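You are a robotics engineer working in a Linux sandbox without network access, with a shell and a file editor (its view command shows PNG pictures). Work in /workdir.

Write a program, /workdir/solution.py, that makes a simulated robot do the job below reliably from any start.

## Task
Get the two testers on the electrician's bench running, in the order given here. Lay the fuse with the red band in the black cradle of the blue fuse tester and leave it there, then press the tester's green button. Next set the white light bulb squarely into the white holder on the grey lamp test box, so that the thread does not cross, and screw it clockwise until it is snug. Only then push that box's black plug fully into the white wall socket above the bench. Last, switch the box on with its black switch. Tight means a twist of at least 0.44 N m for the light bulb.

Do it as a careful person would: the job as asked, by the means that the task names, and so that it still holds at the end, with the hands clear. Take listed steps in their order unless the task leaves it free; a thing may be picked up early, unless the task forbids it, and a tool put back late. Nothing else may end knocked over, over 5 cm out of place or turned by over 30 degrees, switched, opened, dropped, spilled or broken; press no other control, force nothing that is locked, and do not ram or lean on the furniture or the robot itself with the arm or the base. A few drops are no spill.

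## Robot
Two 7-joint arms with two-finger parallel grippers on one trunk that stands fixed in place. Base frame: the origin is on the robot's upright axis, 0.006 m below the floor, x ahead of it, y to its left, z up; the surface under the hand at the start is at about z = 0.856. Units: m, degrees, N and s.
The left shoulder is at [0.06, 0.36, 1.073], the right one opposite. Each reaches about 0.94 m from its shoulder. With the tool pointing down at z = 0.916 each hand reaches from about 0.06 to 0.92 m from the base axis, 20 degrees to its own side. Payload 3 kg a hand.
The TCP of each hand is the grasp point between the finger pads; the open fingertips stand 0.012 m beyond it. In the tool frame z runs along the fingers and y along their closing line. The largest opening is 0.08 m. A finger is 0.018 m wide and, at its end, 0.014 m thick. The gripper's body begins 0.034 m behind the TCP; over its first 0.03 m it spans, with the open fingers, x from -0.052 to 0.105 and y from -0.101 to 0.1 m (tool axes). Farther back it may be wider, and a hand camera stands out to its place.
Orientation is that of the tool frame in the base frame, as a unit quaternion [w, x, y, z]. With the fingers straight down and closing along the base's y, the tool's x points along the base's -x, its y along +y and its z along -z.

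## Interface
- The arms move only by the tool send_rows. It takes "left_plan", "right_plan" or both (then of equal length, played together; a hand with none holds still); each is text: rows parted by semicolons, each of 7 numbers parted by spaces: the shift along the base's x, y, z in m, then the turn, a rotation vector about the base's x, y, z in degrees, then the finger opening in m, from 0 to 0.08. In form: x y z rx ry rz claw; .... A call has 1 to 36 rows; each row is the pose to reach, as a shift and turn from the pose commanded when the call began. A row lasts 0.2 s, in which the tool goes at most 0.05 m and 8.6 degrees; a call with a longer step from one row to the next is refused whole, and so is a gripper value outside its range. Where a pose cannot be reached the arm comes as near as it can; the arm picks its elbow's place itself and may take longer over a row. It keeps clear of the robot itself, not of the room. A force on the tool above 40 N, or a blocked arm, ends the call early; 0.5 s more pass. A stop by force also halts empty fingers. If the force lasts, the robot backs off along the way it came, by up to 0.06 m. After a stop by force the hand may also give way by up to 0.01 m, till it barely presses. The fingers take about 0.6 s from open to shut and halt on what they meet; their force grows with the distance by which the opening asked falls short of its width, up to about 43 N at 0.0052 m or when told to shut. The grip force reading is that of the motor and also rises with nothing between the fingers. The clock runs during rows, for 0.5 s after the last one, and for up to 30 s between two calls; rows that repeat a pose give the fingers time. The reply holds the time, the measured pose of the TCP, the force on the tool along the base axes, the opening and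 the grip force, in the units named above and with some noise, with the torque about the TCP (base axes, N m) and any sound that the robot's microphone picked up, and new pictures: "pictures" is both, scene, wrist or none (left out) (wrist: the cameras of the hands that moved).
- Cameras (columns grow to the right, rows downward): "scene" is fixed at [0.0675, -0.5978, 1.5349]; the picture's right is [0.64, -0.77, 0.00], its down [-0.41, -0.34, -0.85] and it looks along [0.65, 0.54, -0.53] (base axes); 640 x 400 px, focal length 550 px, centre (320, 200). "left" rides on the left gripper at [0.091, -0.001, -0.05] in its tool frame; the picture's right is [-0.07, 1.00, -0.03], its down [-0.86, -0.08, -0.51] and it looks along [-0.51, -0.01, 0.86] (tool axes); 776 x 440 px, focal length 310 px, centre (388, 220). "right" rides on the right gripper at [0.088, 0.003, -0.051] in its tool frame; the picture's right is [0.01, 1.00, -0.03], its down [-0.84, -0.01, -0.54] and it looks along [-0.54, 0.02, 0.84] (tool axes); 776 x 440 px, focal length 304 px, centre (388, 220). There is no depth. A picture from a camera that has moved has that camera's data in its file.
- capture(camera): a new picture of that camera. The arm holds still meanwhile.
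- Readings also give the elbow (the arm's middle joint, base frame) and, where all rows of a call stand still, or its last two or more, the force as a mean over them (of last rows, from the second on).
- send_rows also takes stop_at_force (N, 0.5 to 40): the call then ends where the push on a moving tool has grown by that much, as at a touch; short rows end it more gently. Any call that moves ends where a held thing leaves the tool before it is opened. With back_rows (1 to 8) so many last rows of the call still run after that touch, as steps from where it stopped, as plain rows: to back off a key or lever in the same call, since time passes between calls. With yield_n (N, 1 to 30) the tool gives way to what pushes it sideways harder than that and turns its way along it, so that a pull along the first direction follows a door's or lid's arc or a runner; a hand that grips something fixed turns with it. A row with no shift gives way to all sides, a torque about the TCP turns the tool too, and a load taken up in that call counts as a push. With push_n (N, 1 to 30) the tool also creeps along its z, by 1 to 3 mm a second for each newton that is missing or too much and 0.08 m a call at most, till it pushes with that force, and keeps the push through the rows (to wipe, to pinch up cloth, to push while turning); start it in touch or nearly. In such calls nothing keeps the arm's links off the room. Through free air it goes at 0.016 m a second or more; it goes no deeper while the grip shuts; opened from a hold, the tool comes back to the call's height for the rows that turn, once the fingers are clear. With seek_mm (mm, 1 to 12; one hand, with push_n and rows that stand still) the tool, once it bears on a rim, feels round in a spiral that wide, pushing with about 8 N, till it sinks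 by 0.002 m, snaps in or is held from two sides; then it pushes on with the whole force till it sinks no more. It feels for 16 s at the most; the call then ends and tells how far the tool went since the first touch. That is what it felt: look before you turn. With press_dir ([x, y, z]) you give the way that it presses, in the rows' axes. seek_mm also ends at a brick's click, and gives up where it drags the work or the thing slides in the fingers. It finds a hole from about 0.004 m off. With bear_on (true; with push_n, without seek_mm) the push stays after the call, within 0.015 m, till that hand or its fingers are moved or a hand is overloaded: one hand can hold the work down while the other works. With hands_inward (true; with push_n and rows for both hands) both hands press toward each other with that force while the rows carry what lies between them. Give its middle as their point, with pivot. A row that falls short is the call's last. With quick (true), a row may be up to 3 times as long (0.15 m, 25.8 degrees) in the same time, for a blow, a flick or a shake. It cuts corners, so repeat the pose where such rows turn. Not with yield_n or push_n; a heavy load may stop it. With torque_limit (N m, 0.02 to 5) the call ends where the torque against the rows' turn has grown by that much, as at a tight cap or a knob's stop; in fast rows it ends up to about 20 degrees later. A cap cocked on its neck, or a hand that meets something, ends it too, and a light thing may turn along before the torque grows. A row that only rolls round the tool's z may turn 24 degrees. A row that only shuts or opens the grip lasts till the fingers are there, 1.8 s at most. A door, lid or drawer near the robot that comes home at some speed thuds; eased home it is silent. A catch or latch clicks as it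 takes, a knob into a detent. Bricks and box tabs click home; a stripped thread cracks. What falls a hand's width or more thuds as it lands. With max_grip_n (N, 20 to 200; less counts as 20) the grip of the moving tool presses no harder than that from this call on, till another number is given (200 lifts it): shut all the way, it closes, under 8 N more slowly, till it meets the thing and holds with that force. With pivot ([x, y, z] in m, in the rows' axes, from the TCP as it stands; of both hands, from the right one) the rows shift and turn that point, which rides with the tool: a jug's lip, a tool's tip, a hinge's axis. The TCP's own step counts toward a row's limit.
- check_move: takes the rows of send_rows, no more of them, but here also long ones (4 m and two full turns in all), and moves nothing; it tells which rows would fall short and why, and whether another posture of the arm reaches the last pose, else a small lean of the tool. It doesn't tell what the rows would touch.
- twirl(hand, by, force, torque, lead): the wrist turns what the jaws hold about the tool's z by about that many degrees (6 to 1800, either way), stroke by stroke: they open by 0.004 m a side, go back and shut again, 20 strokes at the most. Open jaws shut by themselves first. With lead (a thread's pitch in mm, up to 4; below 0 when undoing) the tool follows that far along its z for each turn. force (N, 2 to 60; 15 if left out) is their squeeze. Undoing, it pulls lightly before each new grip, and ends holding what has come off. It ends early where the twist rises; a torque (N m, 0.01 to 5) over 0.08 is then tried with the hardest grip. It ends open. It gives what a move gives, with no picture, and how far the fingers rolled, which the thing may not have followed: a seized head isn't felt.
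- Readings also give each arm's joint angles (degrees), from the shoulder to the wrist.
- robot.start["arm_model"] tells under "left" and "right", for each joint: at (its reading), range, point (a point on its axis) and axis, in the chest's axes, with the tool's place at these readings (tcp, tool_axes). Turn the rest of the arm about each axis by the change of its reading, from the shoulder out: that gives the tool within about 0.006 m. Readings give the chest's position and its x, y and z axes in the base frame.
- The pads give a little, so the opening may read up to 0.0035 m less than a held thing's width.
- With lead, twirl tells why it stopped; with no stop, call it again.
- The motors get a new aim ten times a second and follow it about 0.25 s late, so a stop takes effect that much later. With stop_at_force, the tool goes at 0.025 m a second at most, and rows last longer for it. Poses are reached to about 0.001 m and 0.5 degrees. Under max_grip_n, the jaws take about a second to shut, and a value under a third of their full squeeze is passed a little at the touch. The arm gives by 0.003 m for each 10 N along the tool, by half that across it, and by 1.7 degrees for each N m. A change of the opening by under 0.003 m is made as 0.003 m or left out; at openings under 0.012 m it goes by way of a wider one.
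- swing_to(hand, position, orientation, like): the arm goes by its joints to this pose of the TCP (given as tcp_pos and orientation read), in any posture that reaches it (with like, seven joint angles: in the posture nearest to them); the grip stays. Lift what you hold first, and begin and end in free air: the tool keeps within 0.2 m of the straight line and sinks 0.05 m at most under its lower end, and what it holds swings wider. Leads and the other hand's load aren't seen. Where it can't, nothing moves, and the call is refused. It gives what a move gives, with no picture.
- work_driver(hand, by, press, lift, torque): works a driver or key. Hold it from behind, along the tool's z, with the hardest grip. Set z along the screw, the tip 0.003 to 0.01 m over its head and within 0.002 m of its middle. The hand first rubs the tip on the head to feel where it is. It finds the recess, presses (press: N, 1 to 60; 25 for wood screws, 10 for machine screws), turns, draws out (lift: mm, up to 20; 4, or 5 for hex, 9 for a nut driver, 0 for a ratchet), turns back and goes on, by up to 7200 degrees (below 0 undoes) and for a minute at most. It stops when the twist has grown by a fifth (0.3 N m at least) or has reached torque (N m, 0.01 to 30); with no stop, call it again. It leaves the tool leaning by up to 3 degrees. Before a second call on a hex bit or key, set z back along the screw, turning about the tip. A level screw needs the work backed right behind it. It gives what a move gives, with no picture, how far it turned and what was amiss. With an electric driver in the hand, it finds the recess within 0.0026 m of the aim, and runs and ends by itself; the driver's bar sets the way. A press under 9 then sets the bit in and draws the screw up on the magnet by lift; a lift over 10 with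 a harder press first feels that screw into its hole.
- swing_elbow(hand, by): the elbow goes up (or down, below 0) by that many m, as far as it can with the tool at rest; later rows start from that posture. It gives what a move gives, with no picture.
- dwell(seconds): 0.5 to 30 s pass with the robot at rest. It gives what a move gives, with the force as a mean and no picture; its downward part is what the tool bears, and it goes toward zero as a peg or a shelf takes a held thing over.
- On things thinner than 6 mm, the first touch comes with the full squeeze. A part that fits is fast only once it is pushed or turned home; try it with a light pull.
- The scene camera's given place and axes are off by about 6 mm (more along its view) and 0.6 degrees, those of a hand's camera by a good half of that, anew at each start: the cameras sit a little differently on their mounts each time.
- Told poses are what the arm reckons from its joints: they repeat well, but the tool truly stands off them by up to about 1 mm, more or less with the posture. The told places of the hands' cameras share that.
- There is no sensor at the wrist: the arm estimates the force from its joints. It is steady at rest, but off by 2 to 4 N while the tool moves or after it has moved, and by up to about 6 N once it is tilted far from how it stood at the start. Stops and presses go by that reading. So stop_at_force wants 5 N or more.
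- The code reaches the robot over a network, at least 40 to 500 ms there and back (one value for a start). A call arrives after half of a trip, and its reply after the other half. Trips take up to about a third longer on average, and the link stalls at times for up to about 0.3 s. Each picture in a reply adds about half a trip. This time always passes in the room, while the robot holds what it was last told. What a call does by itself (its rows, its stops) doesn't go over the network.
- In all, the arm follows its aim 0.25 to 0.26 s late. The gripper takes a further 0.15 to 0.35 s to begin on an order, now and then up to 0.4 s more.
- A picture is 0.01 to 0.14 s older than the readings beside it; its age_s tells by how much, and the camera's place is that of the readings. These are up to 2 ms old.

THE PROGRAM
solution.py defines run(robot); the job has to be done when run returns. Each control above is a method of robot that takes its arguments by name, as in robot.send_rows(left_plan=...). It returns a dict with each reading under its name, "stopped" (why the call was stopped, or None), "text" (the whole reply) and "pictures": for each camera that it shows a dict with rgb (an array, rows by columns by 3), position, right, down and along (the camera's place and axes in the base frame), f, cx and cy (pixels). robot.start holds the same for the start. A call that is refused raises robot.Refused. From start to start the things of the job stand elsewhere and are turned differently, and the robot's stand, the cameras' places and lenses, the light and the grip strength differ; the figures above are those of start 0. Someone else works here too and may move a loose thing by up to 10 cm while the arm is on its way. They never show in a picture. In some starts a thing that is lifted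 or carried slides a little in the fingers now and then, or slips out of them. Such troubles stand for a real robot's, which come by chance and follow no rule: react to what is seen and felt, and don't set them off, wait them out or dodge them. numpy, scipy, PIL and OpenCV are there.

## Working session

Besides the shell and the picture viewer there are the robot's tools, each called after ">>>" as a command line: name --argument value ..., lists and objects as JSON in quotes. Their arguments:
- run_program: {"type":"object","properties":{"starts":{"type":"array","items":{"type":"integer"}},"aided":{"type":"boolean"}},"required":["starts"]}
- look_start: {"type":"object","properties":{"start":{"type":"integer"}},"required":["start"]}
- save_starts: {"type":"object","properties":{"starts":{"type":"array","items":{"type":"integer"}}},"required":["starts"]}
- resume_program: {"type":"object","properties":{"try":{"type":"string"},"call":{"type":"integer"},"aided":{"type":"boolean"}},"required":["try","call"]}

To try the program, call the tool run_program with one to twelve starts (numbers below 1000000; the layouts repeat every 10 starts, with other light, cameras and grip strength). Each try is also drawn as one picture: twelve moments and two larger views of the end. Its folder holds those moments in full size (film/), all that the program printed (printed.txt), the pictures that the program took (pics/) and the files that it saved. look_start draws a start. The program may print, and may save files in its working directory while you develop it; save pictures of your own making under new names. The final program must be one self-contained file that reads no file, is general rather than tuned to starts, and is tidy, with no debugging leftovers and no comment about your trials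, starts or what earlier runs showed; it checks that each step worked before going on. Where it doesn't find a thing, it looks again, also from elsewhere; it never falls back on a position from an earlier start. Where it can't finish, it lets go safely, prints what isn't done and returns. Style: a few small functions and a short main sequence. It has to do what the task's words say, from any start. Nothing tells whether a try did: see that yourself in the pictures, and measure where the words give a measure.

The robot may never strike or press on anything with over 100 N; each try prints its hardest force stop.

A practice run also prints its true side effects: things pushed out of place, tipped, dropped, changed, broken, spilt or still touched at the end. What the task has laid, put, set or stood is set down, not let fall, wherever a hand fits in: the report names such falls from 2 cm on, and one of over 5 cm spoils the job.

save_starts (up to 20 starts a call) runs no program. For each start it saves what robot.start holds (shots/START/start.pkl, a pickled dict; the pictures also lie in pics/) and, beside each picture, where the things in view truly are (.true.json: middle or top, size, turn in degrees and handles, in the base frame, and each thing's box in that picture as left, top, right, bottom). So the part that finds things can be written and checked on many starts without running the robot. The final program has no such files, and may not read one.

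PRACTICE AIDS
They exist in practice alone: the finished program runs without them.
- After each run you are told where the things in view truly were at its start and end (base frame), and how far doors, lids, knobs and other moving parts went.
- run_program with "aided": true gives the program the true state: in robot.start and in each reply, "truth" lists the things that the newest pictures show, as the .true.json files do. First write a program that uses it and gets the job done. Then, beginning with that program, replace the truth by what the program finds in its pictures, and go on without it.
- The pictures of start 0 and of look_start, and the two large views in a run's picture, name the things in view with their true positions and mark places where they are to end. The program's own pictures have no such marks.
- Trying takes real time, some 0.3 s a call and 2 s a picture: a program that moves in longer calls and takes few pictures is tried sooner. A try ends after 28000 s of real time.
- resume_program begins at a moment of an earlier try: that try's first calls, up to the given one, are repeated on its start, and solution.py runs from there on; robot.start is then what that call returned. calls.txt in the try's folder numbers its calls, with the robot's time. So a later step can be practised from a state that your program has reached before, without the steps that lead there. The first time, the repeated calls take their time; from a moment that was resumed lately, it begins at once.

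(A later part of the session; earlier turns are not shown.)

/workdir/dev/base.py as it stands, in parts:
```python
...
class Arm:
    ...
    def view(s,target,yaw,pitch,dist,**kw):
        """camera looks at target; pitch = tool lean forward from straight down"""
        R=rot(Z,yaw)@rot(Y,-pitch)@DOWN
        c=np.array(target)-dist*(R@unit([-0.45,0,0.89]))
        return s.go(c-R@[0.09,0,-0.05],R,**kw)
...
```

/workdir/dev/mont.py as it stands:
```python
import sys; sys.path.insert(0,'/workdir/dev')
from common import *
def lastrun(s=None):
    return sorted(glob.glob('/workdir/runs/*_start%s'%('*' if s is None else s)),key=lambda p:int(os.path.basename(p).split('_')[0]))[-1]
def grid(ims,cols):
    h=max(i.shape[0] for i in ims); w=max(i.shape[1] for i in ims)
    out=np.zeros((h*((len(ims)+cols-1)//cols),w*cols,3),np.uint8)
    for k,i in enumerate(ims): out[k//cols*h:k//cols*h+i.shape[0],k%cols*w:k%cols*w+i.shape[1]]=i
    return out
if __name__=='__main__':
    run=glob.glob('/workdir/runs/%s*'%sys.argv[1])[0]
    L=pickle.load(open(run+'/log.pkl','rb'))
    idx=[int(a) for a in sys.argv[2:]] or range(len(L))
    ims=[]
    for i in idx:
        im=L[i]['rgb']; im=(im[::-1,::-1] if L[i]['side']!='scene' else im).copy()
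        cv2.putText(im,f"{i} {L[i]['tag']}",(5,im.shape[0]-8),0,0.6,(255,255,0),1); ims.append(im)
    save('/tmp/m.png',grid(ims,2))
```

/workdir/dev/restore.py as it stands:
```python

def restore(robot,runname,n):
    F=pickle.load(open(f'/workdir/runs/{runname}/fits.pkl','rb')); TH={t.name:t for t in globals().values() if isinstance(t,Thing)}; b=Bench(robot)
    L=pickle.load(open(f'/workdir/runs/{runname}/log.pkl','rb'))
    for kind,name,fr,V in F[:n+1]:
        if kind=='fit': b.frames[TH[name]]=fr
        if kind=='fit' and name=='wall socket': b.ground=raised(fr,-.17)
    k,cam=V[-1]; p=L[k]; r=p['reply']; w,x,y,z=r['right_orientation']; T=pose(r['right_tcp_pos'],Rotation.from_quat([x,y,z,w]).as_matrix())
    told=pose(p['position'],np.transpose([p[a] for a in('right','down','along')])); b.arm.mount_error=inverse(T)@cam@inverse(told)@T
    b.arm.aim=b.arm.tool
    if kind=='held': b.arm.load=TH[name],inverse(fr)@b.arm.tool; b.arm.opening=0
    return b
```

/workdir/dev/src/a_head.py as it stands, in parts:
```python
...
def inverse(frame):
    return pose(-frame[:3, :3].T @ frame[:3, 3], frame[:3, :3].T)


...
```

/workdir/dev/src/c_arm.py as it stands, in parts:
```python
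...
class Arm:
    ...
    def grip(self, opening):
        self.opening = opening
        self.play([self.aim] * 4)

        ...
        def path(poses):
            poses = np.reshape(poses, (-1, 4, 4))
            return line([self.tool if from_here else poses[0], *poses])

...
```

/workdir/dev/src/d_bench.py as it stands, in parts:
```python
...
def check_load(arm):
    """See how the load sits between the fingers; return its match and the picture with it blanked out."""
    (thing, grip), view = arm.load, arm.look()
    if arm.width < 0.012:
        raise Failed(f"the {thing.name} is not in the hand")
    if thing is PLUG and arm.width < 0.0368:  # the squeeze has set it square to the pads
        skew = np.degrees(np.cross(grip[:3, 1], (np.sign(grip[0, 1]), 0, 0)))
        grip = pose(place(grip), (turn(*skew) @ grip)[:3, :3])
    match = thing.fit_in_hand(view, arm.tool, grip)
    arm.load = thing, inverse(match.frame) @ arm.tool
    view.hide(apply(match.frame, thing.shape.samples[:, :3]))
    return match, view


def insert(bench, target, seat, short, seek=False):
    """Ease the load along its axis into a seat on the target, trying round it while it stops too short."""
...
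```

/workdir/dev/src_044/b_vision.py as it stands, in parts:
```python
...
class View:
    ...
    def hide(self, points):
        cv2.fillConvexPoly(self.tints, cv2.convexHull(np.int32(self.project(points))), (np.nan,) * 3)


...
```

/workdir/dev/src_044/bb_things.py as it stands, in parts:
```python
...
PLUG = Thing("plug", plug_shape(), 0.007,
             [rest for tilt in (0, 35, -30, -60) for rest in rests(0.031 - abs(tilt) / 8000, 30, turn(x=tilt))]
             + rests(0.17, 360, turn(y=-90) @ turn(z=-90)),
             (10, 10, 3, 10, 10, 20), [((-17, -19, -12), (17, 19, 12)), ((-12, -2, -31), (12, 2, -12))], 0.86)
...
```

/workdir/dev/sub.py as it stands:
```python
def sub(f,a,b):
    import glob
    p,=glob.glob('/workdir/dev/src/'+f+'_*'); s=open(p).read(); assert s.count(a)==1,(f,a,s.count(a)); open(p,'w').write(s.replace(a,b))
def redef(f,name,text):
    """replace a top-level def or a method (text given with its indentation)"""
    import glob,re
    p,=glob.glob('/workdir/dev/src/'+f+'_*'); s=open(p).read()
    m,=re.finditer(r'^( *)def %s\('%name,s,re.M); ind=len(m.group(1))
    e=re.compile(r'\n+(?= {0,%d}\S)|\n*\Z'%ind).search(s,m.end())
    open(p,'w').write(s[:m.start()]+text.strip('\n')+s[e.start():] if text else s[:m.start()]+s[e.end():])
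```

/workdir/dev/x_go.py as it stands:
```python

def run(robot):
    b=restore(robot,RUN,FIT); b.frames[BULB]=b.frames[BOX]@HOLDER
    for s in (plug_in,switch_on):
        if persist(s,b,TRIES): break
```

```bash
cd /workdir && for r in runs/04[1-9]* runs/05*; do echo "== $r"; grep -A1 'held plug' $r/log.txt | grep -v '^--' | paste - - | sed 's/  */ /g' | cut -c1-190; done | head -120
```

```text
== runs/041_start1
#13 [123] held plug sup 0.61 ev 34 err [ 0.2 0.1 -1.6] yaw -64 tilt 6.1 (true -64 9)	# slide [ 1.3 0.8 -0.7] [-6.7 2.2 1.3] w 0.037
#14 [134] held plug sup 0.62 ev 35 err [0.6 0.2 0.3] yaw -92 tilt 90.1 (true -95 91)	# slide [-0.1 0.6 -0.2] [ 0. 0. -0.1] w 0.037
#16 [138] held plug sup 0.64 ev 38 err [0.4 0.6 0. ] yaw -96 tilt 91.0 (true -95 91)	# slide [ 0.1 -0.3 0.3] [-3.8 0.3 -0.9] w 0.0367
== runs/041_start4
#13 [117] held plug sup 0.68 ev 31 err [0.8 0.5 0.3] yaw 19 tilt 22.6 (true 19 23)	# slide [ 0. 0.3 -0.2] [ 0. 0.1 -0. ] w 0.0539
#14 [125] held plug sup 0.66 ev 29 err [ 0.1 -0.3 -0. ] yaw -84 tilt 90.1 (true -83 90)	# slide [ 0. -0.1 0.1] [ 0.1 0.1 -0. ] w 0.0539
#16 [129] held plug sup 0.67 ev 31 err [ 0.5 -1.1 -0.3] yaw -84 tilt 90.0 (true -83 90)	# slide [-0.7 -0.2 0.2] [ 0. 0. -0.] w 0.0539
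== runs/041_start7
#13 [103] held plug sup 0.46 ev 18 err [ 8. -4. -1.5] yaw -26 tilt 12.8 (true -23 8)	# slide [-10.6 1.9 11.9] [2. 3.6 6.6] w 0.0448
#16 [128] held plug sup 0.68 ev 16 err [ 0.3 0.5 -0.4] yaw -3 tilt 2.9 (true -3 3)	# slide [ 1. 0.3 -1. ] [-0.9 1.1 1.4] w 0.0363
#17 [136] held plug sup 0.57 ev 11 err [0.2 0.3 0.7] yaw -84 tilt 89.9 (true -84 89)	# slide [ 0.1 0. -0.2] [ 0.9 0. -1.4] w 0.0363
#19 [140] held plug sup 0.64 ev 14 err [ 0.4 -0.4 0.4] yaw -83 tilt 89.4 (true -83 89)	# slide [0.4 0.2 0. ] [-0. 0. 0.] w 0.0361
== runs/041_start8
#15 [103] held plug sup 0.60 ev 32 err [ 0.3 0.3 -1.2] yaw 116 tilt 3.2 (true 116 0)	# slide [0.2 2.6 0.3] [ 1.4 3.2 -2.3] w 0.0378
#16 [114] held plug sup 0.62 ev 33 err [ 0.3 1.2 -0. ] yaw -93 tilt 90.0 (true -92 93)	# slide [ 0.2 -0.5 0. ] [-0. -0. 0.] w 0.038
#18 [118] held plug sup 0.48 ev 17 err [-0.5 2.9 -1.4] yaw -81 tilt 89.5 (true -87 95)	# slide [ 0.1 1.4 -0.1] [-8.8 -0. -7.3] w 0.0365
#19 [120] held plug sup 0.62 ev 32 err [ 1.4 1.9 -0.5] yaw -82 tilt 90.1 (true -85 95)	# slide [-1.2 -0.5 0.8] [ 0.2 -0.5 1.8] w 0.0363
#21 [124] held plug sup 0.51 ev 21 err [ 1.8 1.9 -1. ] yaw -91 tilt 89.6 (true -93 95)	# slide [ 0. 0.6 -0.1] [-0.3 -0. -1.7] w 0.0359
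== runs/042_start14
#13 [115] held plug sup 0.66 ev 30 err [ 0.8 -1.1 -0.5] yaw 15 tilt 21.3 (true 15 22)	# slide [-0.4 -0. 0. ] [-0.1 -0. 0. ] w 0.0538
#14 [125] held plug sup 0.75 ev 35 err [ 0.6 -0.8 0.3] yaw -82 tilt 87.4 (true -82 87)	# slide [-11.1 0.1 17. ] [-21.9 -0.6 -42.8] w 0.0355
#16 [129] held plug sup 0.54 ev 18 err [ 0.8 0.4 -0.6] yaw -85 tilt 87.7 (true -84 88)	# slide [-0.7 -0.2 0.3] [-1.4 -0.7 -0.9] w 0.0355
== runs/042_start7
== runs/043_start14
#14 [111] held plug sup 0.70 ev 32 err [1.4 0.4 0.2] yaw 14 tilt 20.9 (true 14 21)	# slide [-0.4 0.6 -0. ] [-0.1 -0.1 0.1] w 0.0538
#15 [119] held plug sup 0.68 ev 31 err [ 0.7 -0.2 -0.3] yaw -76 tilt 20.6 (true -75 20)	# slide [0.7 0. 0.3] [-0. -0.1 0. ] w 0.0538
#18 [146] held plug sup 0.58 ev 27 err [ 0.4 -0.2 -0.9] yaw -32 tilt 14.9 (true -32 17)	# slide [ 0. 0.6 -0.5] [ 0. 0.1 -0.1] w 0.0359
#19 [155] held plug sup 0.60 ev 29 err [ 0.8 -0.5 0.9] yaw -84 tilt 90.1 (true -84 91)	# slide [ 0.2 -0.4 -0.1] [-0.1 0.1 0.2] w 0.0359
#20 [156] held plug sup 0.59 ev 28 err [ 0.6 -0.4 0.9] yaw -84 tilt 90.2 (true -84 91)	# slide [ 0. -0.1 -0.2] [ 0. 0.1 -0.1] w 0.0359
#22 [160] held plug sup 0.60 ev 29 err [ 0.4 -0.9 0.1] yaw -85 tilt 89.9 (true -85 91)	# slide [-0. 0.2 -0.2] [ 0. 0.1 -0.1] w 0.0359
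== runs/043_start7
#14 [105] held plug sup 0.62 ev 32 err [-0.1 0.9 -0.5] yaw -21 tilt 11.1 (true -21 11)	# slide [-3.7 3.6 4.1] [0.5 6.4 3.3] w 0.0446
#15 [111] held plug sup 0.55 ev 26 err [ 0.9 0.2 -0.7] yaw -108 tilt 1.1 (true -109 2)	# slide [1. 0.3 0. ] [-0.2 -0.1 0.2] w 0.0446
== runs/044_start16
#30 [160] held plug sup 0.44 ev 10 err [-0.7 -0.3 0.4] yaw -91 tilt 2.5 (true -91 1)	# slide [ 0.7 1. -1.4] [-2.9 1.5 0.1] w 0.0388
#31 [169] held plug sup 0.41 ev 8 err [-0.3 -0.5 -1.3] yaw -93 tilt 89.8 (true -91 91)	# slide [0.1 0.1 0.1] [-0. 0.2 -0. ] w 0.0386
#32 [170] held plug sup 0.43 ev 9 err [-0.3 -0.5 -0.5] yaw -93 tilt 89.6 (true -91 91)	# slide [0.1 0. 0.1] [-0. 0.2 -0. ] w 0.0386
#34 [174] held plug sup 0.44 ev 9 err [-0.4 -0.7 -1.6] yaw -91 tilt 87.9 (true -90 89)	# slide [ 0.4 0.2 -1.2] [-2.9 2.2 -0.3] w 0.0377
== runs/044_start2
#30 [163] held plug sup 0.48 ev 15 err [-0.7 0.6 1. ] yaw -141 tilt 0.5 (true -141 1)	# slide [ 0.9 0.3 -0.9] [-0. -0.1 -0. ] w 0.036
#31 [166] held plug sup 0.46 ev 12 err [-0.1 0.5 1.4] yaw -171 tilt 0.1 (true -171 0)	# slide [ 0.1 -0.2 -0.5] [0. 0. 0.] w 0.036
#35 [197] held plug sup 0.60 ev 18 err [ 0.1 -0.2 0.9] yaw -151 tilt 1.5 (true -151 2)	# slide [ 1.1 0.1 -1.1] [-0. -0.2 -0. ] w 0.036
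#36 [201] held plug sup 0.55 ev 15 err [-0.4 -1.1 0.5] yaw 149 tilt 0.1 (true 149 1)	# slide [0.3 0. 0.2] [0. 0. 0.] w 0.036
#39 [223] held plug sup 0.61 ev 13 err [-0.3 -0.8 0.2] yaw -151 tilt 12.5 (true -151 12)	# slide [-0.1 0. -1.1] [-0. -0. -0.] w 0.036
#40 [228] held plug sup 0.59 ev 12 err [-0.5 0.2 0.5] yaw 119 tilt 0.2 (true 119 1)	# slide [ 0.2 0.2 -0.3] [ 0. 0. -0.] w 0.036
#43 [250] held plug sup 0.52 ev 18 err [-0.6 0. -0.2] yaw -173 tilt 2.9 (true -172 4)	# slide [ 0.5 -0.2 -0.3] [ 0. 0.1 -0. ] w 0.036
#44 [262] held plug sup 0.58 ev 24 err [-1.2 1.7 -1.9] yaw -97 tilt 86.7 (true -98 91)	# slide [ 1. 0.6 -0.8] [0.4 3.4 0.1] w 0.036
#45 [263] held plug sup 0.57 ev 22 err [-1.4 0.7 -1.8] yaw -96 tilt 86.7 (true -98 91)	# slide [-0. -0.1 -0.2] [-0.5 0. -0. ] w 0.036
#47 [267] held plug sup 0.56 ev 22 err [-0.8 1.6 -1.7] yaw -96 tilt 89.7 (true -97 93)	# slide [ 0.1 -0.5 0.1] [ 0. -0. -0.1] w 0.036
== runs/044_start5
#30 [182] held plug sup 0.53 ev 24 err [-0.1 -0.5 -0.2] yaw 48 tilt 2.0 (true 48 1)	# slide [0.2 0.1 1. ] [ 0.1 0.1 -0.1] w 0.036
#31 [188] held plug sup 0.63 ev 37 err [-0.3 -0.3 -0.8] yaw -96 tilt 84.9 (true -95 89)	# slide [ 0.9 0.3 -0.7] [0.3 5.1 0.3] w 0.036
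#32 [189] held plug sup 0.64 ev 37 err [-0.4 -0.5 -0.8] yaw -95 tilt 84.7 (true -95 89)	# slide [ 0. -0.2 -0. ] [-0.3 0.1 -0.3] w 0.036
#34 [193] held plug sup 0.60 ev 33 err [-0.7 -0.4 -0.5] yaw -95 tilt 87.6 (true -95 91)	# slide [-0.1 0. 0.4] [-0. 0. -0.] w 0.036
== runs/044_start7
#30 [169] held plug sup 0.50 ev 22 err [-0.5 1. -0.5] yaw -25 tilt 9.8 (true -23 9)	# slide [-3.9 3.7 5. ] [1.3 7.8 6.5] w 0.0446
#31 [173] held plug sup 0.51 ev 23 err [ 0.4 0.5 -0.1] yaw -79 tilt 0.5 (true -77 2)	# slide [-0.1 0.2 0.2] [0. 0.2 0. ] w 0.0446
== runs/045_start7
#5 [48] held plug sup 0.71 ev 39 err [ 0.2 0.9 -0.3] yaw -64 tilt 2.5 (true -63 3)	# slide [-0.1 0.8 -0.5] [-0.3 -0.2 0.1] w 0.0538
#6 [51] held plug sup 0.71 ev 39 err [-0.1 1. -0. ] yaw -34 tilt 0.1 (true -33 1)	# slide [-0.2 -0.1 0. ] [-0.2 -0.1 0.1] w 0.0538
#9 [73] held plug sup 0.41 ev 6 err [-1.2 -1.1 -0.7] yaw -58 tilt 32.6 (true -57 32)	# slide [-0.1 0. -0.1] [ 0. 0. -0.] w 0.0359
#10 [85] held plug sup 0.55 ev 10 err [ 0.9 -0.6 -0.7] yaw -85 tilt 89.9 (true -85 91)	# slide [0. 0.2 0.1] [-0. 0. -0.] w 0.0359
#11 [86] held plug sup 0.54 ev 10 err [ 0.8 -0.8 -0.9] yaw -85 tilt 89.9 (true -85 91)	# slide [-0.1 0.2 -0.1] [-0. 0. 0.] w 0.0359
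#13 [90] held plug sup 0.48 ev 8 err [ 0.6 -0.2 -1.1] yaw -85 tilt 88.2 (true -85 89)	# slide [-0. 0.1 0. ] [0. 0. 0.] w 0.0359
== runs/046_start7
#3 [30] held plug sup 0.48 ev 15 err [-1.2 0. -0.2] yaw -60 tilt 2.8 (true -57 2)	# slide [ 0.7 0.5 -0.6] [ 0. -0.3 -0. ] w 0.0538
#4 [43] held plug sup 0.74 ev 36 err [ 0.4 1.1 -0.2] yaw -85 tilt 90.0 (true -85 91)	# slide [-0.1 -0.1 0.1] [-0. 0.3 -0. ] w 0.0538
#5 [44] held plug sup 0.74 ev 36 err [ 0.4 1.1 -0.2] yaw -85 tilt 89.9 (true -85 91)	# slide [-0. 0.1 -0. ] [-0. 0.1 -0. ] w 0.0538
#7 [48] held plug sup 0.76 ev 39 err [-0. 0.6 -0.1] yaw -85 tilt 90.2 (true -85 91)	# slide [-0.2 0.2 0.2] [ 0. 0.3 -0. ] w 0.0538
== runs/047_start17
#30 [173] held plug sup 0.47 ev 20 err [ 8.9 -3.4 -0.5] yaw -26 tilt 14.1 (true -27 10)	# slide [-11.2 2.7 12.1] [-0.9 2.7 7.7] w 0.0433
#31 [177] held plug sup 0.46 ev 19 err [1.2 0.2 0.1] yaw -81 tilt 6.0 (true -81 7)	# slide [ 7.2 0.3 -4.4] [-3.1 4.6 3.2] w 0.0418
== runs/047_start24
#30 [160] held plug sup 0.76 ev 37 err [ 0.6 0.7 -1.9] yaw 14 tilt 23.4 (true 12 23)	# slide [0.4 1.1 1.3] [-2.1 1.8 0.9] w 0.0532
#31 [168] held plug sup 0.75 ev 35 err [ 0.3 0.2 -0.3] yaw -78 tilt 2.3 (true -78 2)	# slide [ 1.6 -0.3 -1. ] [-0.4 -2.3 1.2] w 0.053
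#34 [191] held plug sup 0.66 ev 47 err [-1.6 0.6 -1.1] yaw -37 tilt 10.4 (true -37 11)	# slide [-3.1 -0.1 11.3] [4.5 6.4 1. ] w 0.0528
#38 [223] held plug sup 0.73 ev 29 err [-0.2 0.7 -1.1] yaw -10 tilt 21.6 (true -11 23)	# slide [ 1.3 0.3 -0.1] [-0.1 0. 0.1] w 0.0532
#39 [231] held plug sup 0.71 ev 27 err [-0.3 1.1 -1.3] yaw -86 tilt 89.9 (true -86 91)	# slide [ 0.1 0.5 -0.3] [-0.1 -0. 0.1] w 0.0532
#40 [232] held plug sup 0.72 ev 28 err [-0.3 1. -1.4] yaw -86 tilt 89.9 (true -86 91)	# slide [-0. 0.1 -0. ] [-0. -0. 0.] w 0.0532
#42 [236] held plug sup 0.57 ev 18 err [-0.4 1.1 -0.9] yaw -86 tilt 89.9 (true -86 91)	# slide [-0.2 0. -0. ] [-0.1 -0. 0. ] w 0.0532
== runs/047_start27
#29 [166] held plug sup 0.55 ev 22 err [-0.5 0.9 0.2] yaw -24 tilt 5.7 (true -25 5)	# slide [-1. 1.8 2.5] [ 2.7 11.2 3.9] w 0.0409
#30 [170] held plug sup 0.53 ev 19 err [ 0.9 1.1 -0.4] yaw -80 tilt 0.2 (true -81 2)	# slide [ 0.1 -0.3 1.5] [-0. -0.1 -0. ] w 0.0406
== runs/047_start34
#30 [184] held plug sup 0.54 ev 21 err [ 0.4 0.2 -0.4] yaw 19 tilt 21.6 (true 19 21)	# slide [-0.5 0.7 0.2] [ 0.1 -0. -0. ] w 0.0542
#31 [192] held plug sup 0.76 ev 36 err [ 1.4 0.3 -0.9] yaw -73 tilt 3.6 (true -72 4)	# slide [2.1 0.5 2.3] [-1.9 -0.7 3.4] w 0.053
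#34 [213] held plug sup 0.68 ev 43 err [-0.1 0.1 -0.2] yaw -41 tilt 17.5 (true -41 18)	# slide [ 0.3 0.6 -0.7] [-0.2 -0.3 0.2] w 0.0538
#35 [221] held plug sup 0.65 ev 39 err [0.1 0.7 0.2] yaw -84 tilt 89.9 (true -83 90)	# slide [ 0.5 -0.2 0.5] [ 0.1 0.3 -0.1] w 0.0538
#36 [222] held plug sup 0.67 ev 40 err [-0.1 0.6 0. ] yaw -84 tilt 89.8 (true -83 90)	# slide [ 0.1 -0.2 -0.2] [-0. 0.1 -0.1] w 0.0538
#38 [226] held plug sup 0.69 ev 43 err [ 0.1 1.1 -0.6] yaw -84 tilt 90.0 (true -84 91)	# slide [-0.6 0.5 0.1] [-0.1 -0.2 0.1] w 0.0538
== runs/048_start17
#2 [17] held plug sup 0.48 ev 17 err [ 0.4 1.2 -2.6] yaw -21 tilt 7.3 (true -23 15)	# slide [-0.4 1.5 3.5] [-0.6 8.8 2.2] w 0.04
== runs/049_start17
== runs/050_start17
== runs/051_start17
== runs/052_start17
== runs/053_start17
#2 [17] held plug sup 0.56 ev 21 err [ 0.7 -1.8 0.5] yaw -20 tilt 20.9 (true -23 17)	# slide [-1.2 -1. 0.1] [-1.7 -6.9 0.5] w 0.0403
#3 [23] held plug sup 0.61 ev 26 err [-1.8 -0.7 0.5] yaw -110 tilt 0.3 (true -113 4)	# slide [ 0.4 -0.1 0.3] [0. 0. 0.] w 0.0403
== runs/054_start17
#2 [17] held plug sup 0.58 ev 25 err [-1.5 0.9 -2.6] yaw -24 tilt 5.4 (true -23 16)	# slide [1.9 0.9 2.1] [ 1.4 12.7 4.9] w 0.0403
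```

```bash
cd /workdir && cp -r dev/src dev/src_054 && python3 - <<'E'
import sys; sys.path.insert(0,'dev')
from sub import *
sub('d_','''    arm.load = thing, inverse(match.frame) @ arm.tool
    view.hide(''','''    if thing is not PLUG or abs(grip[1, 1]) < 0.95:  # of a plug that is held by its ends, too little shows
        arm.load = thing, inverse(match.frame) @ arm.tool
    view.hide(''')
E
cat /tmp/r.py; dev/mk dev/restore.py /tmp/r.py dev/x_go.py && echo ok
```

```text
RUN,FIT,TRIES='047_start17',28,1
okTraceback (most recent call last):
  File "<stdin>", line 3, in <module>
  File "/workdir/dev/sub.py", line 3, in sub
    p,=glob.glob('/workdir/dev/src/'+f+'_*'); s=open(p).read(); assert s.count(a)==1,(f,a,s.count(a)); open(p,'w').write(s.replace(a,b))
    ^^
ValueError: not enough values to unpack (expected 1, got 0)
```

```bash
cd /workdir && cat dev/sub.py && python3 - <<'E' && dev/mk dev/restore.py /tmp/r.py dev/x_go.py && echo ok
import sys; sys.path.insert(0,'dev')
from sub import *
sub('d','''    arm.load = thing, inverse(match.frame) @ arm.tool
    view.hide(''','''    if thing is not PLUG or abs(grip[1, 1]) < 0.95:  # of a plug that is held by its ends, too little shows
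        arm.load = thing, inverse(match.frame) @ arm.tool
    view.hide(''')
E
```

```text
def sub(f,a,b):
    import glob
    p,=glob.glob('/workdir/dev/src/'+f+'_*'); s=open(p).read(); assert s.count(a)==1,(f,a,s.count(a)); open(p,'w').write(s.replace(a,b))
def redef(f,name,text):
    """replace a top-level def or a method (text given with its indentation)"""
    import glob,re
    p,=glob.glob('/workdir/dev/src/'+f+'_*'); s=open(p).read()
    m,=re.finditer(r'^( *)def %s\('%name,s,re.M); ind=len(m.group(1))
    e=re.compile(r'\n+(?= {0,%d}\S)|\n*\Z'%ind).search(s,m.end())
    open(p,'w').write(s[:m.start()]+text.strip('\n')+s[e.start():] if text else s[:m.start()]+s[e.end():])
ok
```

>>> resume_program --try "047_start17" --call 166 --aided true

```text
start 17: the program ran to its end; ended at 372 s after 46 calls; force stops 0; side effects: lamp tester cord is still touched; picture: runs/055_start17/film.png
truly, at the start (base frame, m): red fuse middle [0.395, 0.271, 0.864], turned 54.0 degrees; fuse cradle top [0.497, 0.288, 0.897], turned -86.0 degrees; fuse test button middle [0.585, 0.249, 0.901], slid to -0.0 (shut 0.0, open 0.004); lamp test box middle [0.842, -0.09, 0.903], turned -117.0 degrees; lamp test box plug middle [0.917, -0.258, 0.878], turned -13.0 degrees; lamp test box socket middle [0.963, -0.324, 1.026], turned -85.0 degrees; lamp test switch middle [0.746, -0.098, 0.885], turned to -0.0 degrees (shut 0.0, open 50.0); earths drawer middle [0.857, -0.132, 1.378], slid to 0.0254 (shut 0.0, open 0.128); markers drawer middle [0.857, -0.132, 1.248], slid to 0.0253 (shut 0.0, open 0.128); saddles drawer middle [0.882, -0.13, 1.313], slid to -0.0 (shut 0.0, open 0.128); cable connector middle [0.803, 0.244, 1.369], turned -102.0 degrees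; crimps drawer middle [0.875, -0.03, 1.313], slid to 0.0 (shut 0.0, open 0.128); caps drawer middle [0.833, 0.168, 1.313], slid to 0.0255 (shut 0.0, open 0.128); studs drawer middle [0.875, -0.03, 1.378], slid to 0.0 (shut 0.0, open 0.128); lock rings drawer middle [0.875, -0.03, 1.248], slid to 0.0 (shut 0.0, open 0.128); ties packet middle [0.824, 0.066, 1.441], turned -89.0 degrees
truly, at the end (base frame, m): red fuse middle [0.496, 0.29, 0.906], turned 95.0 degrees; fuse cradle top [0.497, 0.288, 0.897], turned -86.0 degrees; fuse test button middle [0.585, 0.249, 0.901], slid to -0.0 (shut 0.0, open 0.004); lamp test box middle [0.842, -0.091, 0.903], turned -116.0 degrees; lamp test box plug middle [0.835, -0.334, 0.876], turned -100.0 degrees; lamp test box socket middle [0.963, -0.324, 1.026], turned -85.0 degrees; lamp test switch middle [0.746, -0.1, 0.885], turned to -0.0 degrees (shut 0.0, open 50.0); lamp test box cord middle [0.796, -0.304, 0.879]; light bulb middle [0.859, -0.055, 0.981], turned 80.0 degrees; double socket plate middle [0.561, -0.254, 0.869], turned -84.0 degrees; double socket plate middle [0.56, -0.253, 0.86], turned -87.0 degrees; markers drawer middle [0.857, -0.132, 1.248], slid to 0.0253 (shut 0.0, open 0.128); connectors bin middle [0.555, -0.537, 0.891], turned -85.0 degrees; single back box middle [0.532, -0.094, 0.873], turned -80.0 degrees; double socket plate middle [0.461, -0.262, 0.869], turned -84.0 degrees; double socket plate middle [0.462, -0.261, 0.86], turned -88.0 degrees
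truly, parts that move: fuse test button slides from 0 (shut) to 4 (open) mm: -0 at the start, -0 to -0 on the way, -0 at the end; lamp test switch turns from 0 (shut) to 50 (open) degrees: -0 at the start, -0 to -0 on the way, -0 at the end; earths drawer slides from 0 (shut) to 128 (open) mm: 25.4 at the start, 25.4 to 25.4 on the way, 25.4 at the end; markers drawer slides from 0 (shut) to 128 (open) mm: 25.3 at the start, 25.3 to 25.3 on the way, 25.3 at the end; saddles drawer slides from 0 (shut) to 128 (open) mm: -0 at the start, -0 to -0 on the way, -0 at the end; crimps drawer slides from 0 (shut) to 128 (open) mm: 0 at the start, 0 to 0 on the way, 0 at the end; caps drawer slides from 0 (shut) to 128 (open) mm: 25.5 at the start, 25.5 to 25.5 on the way, 25.5 at the end; studs drawer slides from 0 (shut) to 128 (open) mm: 0 at the start, 0 to 0 on the way, 0 at the end
```

```bash
cd /workdir && W=170 dev/lg 055 '^[!]|FAILED|chose|slide|route|fit plug|held|allows True' | uniq -c | head -40; cat dev/fits.py; cat dev/pics.py
```

```text
      1 === 055_start17
      1 #0 [9] fit plug sup 0.61 ev 116 err [-0.2 -0.1 -0.1] yaw -20 tilt 13.2 (true -19 16)
     38 . allows True
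      1 # chose cost 4.2 -15/43/-0.7 -> -60/43/-0.7 gap 9 14 open 0.052
      1 #2 [17] held plug sup 0.52 ev 16 err [0.3 -1. -1.3] yaw -20 tilt 10.2 (true -22 17)
      1 # slide [0.2 -0.8 1.8] [-0.7 4.2 2.4] w 0.0403
      1 # chose cost 0.0 -60/43/-0.7 -> -60/43/-0.7 gap 14 open 0.050
      1 #3 [22] held plug sup 0.56 ev 21 err [0.3 0.2 0.6] yaw -68 tilt 19.3 (true -67 17)
      1 # slide [0.8 0.9 -0.2] [0.4 -5.9 3.4] w 0.0403
      1 !23 r t 338.9 [0.8476, -0.3663, 0.899] F [0.1, 1.1, 1.1] M [-0.06, -0.14, 0.15] w 0.0403 {'force': 6} 
      1 #4 [39] fit plug sup 0.68 ev 121 err [0.5 -0.3 -0.1] yaw -62 tilt 48.5 (true -63 47)
      1 . allows True
      1 # chose cost 6.3 -88/33/-0.3 -> 11/109/0.9 gap 6 22 open 0.050
      1 #! FAILED the plug is no longer where it was
import sys; sys.path.insert(0,'/workdir/dev')
from vis import *
d=sorted(glob.glob('/workdir/runs/%s*'%sys.argv[1]))[0]; L=logof(d); F=pickle.load(open(d+'/fits.pkl','rb'))
TH={t.name:t for t in globals().values() if isinstance(t,Thing)}; ims=[]
for i in map(int,sys.argv[2:]):
    kind,n,fr,V=F[i]
    for k,c in V:
        v=View(L[k],c); v.rgb=L[k]['rgb']; ims.append(overlay(v,TH[n].shape,fr,380,1.6,0.7,f'#{i} p{k} {kind} {n}'))
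save('/tmp/m.png',grid(ims,min(4,len(ims))))
"""python3 dev/pics.py RUN pic.. (fN = first picture of fit N) -> /tmp/m.png, upright, small"""
import sys; sys.path.insert(0,'/workdir/dev')
from mont import *
ims=[]
for a in sys.argv[1:]:
    if 'start' in a: d=glob.glob('/workdir/runs/%s*'%a)[0]; L=pickle.load(open(d+'/log.pkl','rb')); F=pickle.load(open(d+'/fits.pkl','rb')); continue
    for k in ([k for k,c in F[int(a[1:])][3]] if a[0]=='f' else [int(a)]):
        im=L[k]['rgb']; im=cv2.resize(im[::-1,::-1] if L[k]['down'][2]>0 or (abs(L[k]['down'][2])<.3 and L[k]['down'][0]>0) else im,(466,264),interpolation=cv2.INTER_AREA)
        cv2.putText(im,f"{a} p{k} {L[k]['tag']}",(5,255),0,0.5,(255,255,0),1); ims.append(im)
save('/tmp/m.png',grid(ims,min(3,len(ims))))
```

```bash
cd /workdir && python3 dev/pics.py 055_start17 f2 f3 f4 f5 && tail -12 runs/055_start17/log.txt | cut -c1-220
```

```text
. allows True
# chose cost 6.3 head -88 lean 33 xz -0.3 -> head 11 lean 109 xz 0.9 gap 6 22 open 0.050
.40 swing_to r t 364.5 [0.8346, -0.3694, 0.975] F [-1.9, 0.9, 0.3] M [-0.21, -0.23, 0.07] w 0.0799 q [0, 48, -1, 60, -1, 70, -77] dq 0.8   
.41 swing_to r t 366.4 [0.8326, -0.3599, 0.9405] F [-0.6, 0.0, -0.6] M [-0.06, -0.05, -0.01] w 0.0799 q [6, 57, -9, 48, -2, 79, -123] dq 2.5   
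.42 swing_to r t 368.3 [0.8234, -0.3286, 0.9158] F [-1.3, -2.7, 1.0] M [0.23, -0.28, -0.03] w 0.0799 q [15, 67, -20, 37, 0, 88, -171] dq 0.3   
.43 swing_to r t 369.7 [0.8468, -0.3105, 0.9212] F [0.1, -0.1, -1.3] M [-0.26, -0.24, 0.12] w 0.0799 q [17, 73, -22, 28, -11, 87, -200] dq 6.3   
.44 swing_to r t 370.5 [0.8512, -0.3045, 0.9296] F [0.3, -1.2, -1.5] M [-0.03, -0.21, 0.0] w 0.0799 q [18, 73, -23, 28, -11, 86, -201] dq 5.6   
.45 send_rows r t 372.3 [0.8514, -0.3042, 0.9301] F [0.2, -0.7, -1.3] M [0.02, -0.18, -0.02] w 0.05 q [18, 73, -23, 28, -11, 86, -201]    
.46 picture 10
#! FAILED the plug is no longer where it was
#5 [46] confirm plug sup 0.09 ev -37 err [26.3 -7.2 -2.1] yaw -62 tilt 48.5 (true -100 58)
cpu 11 pictures 11
```

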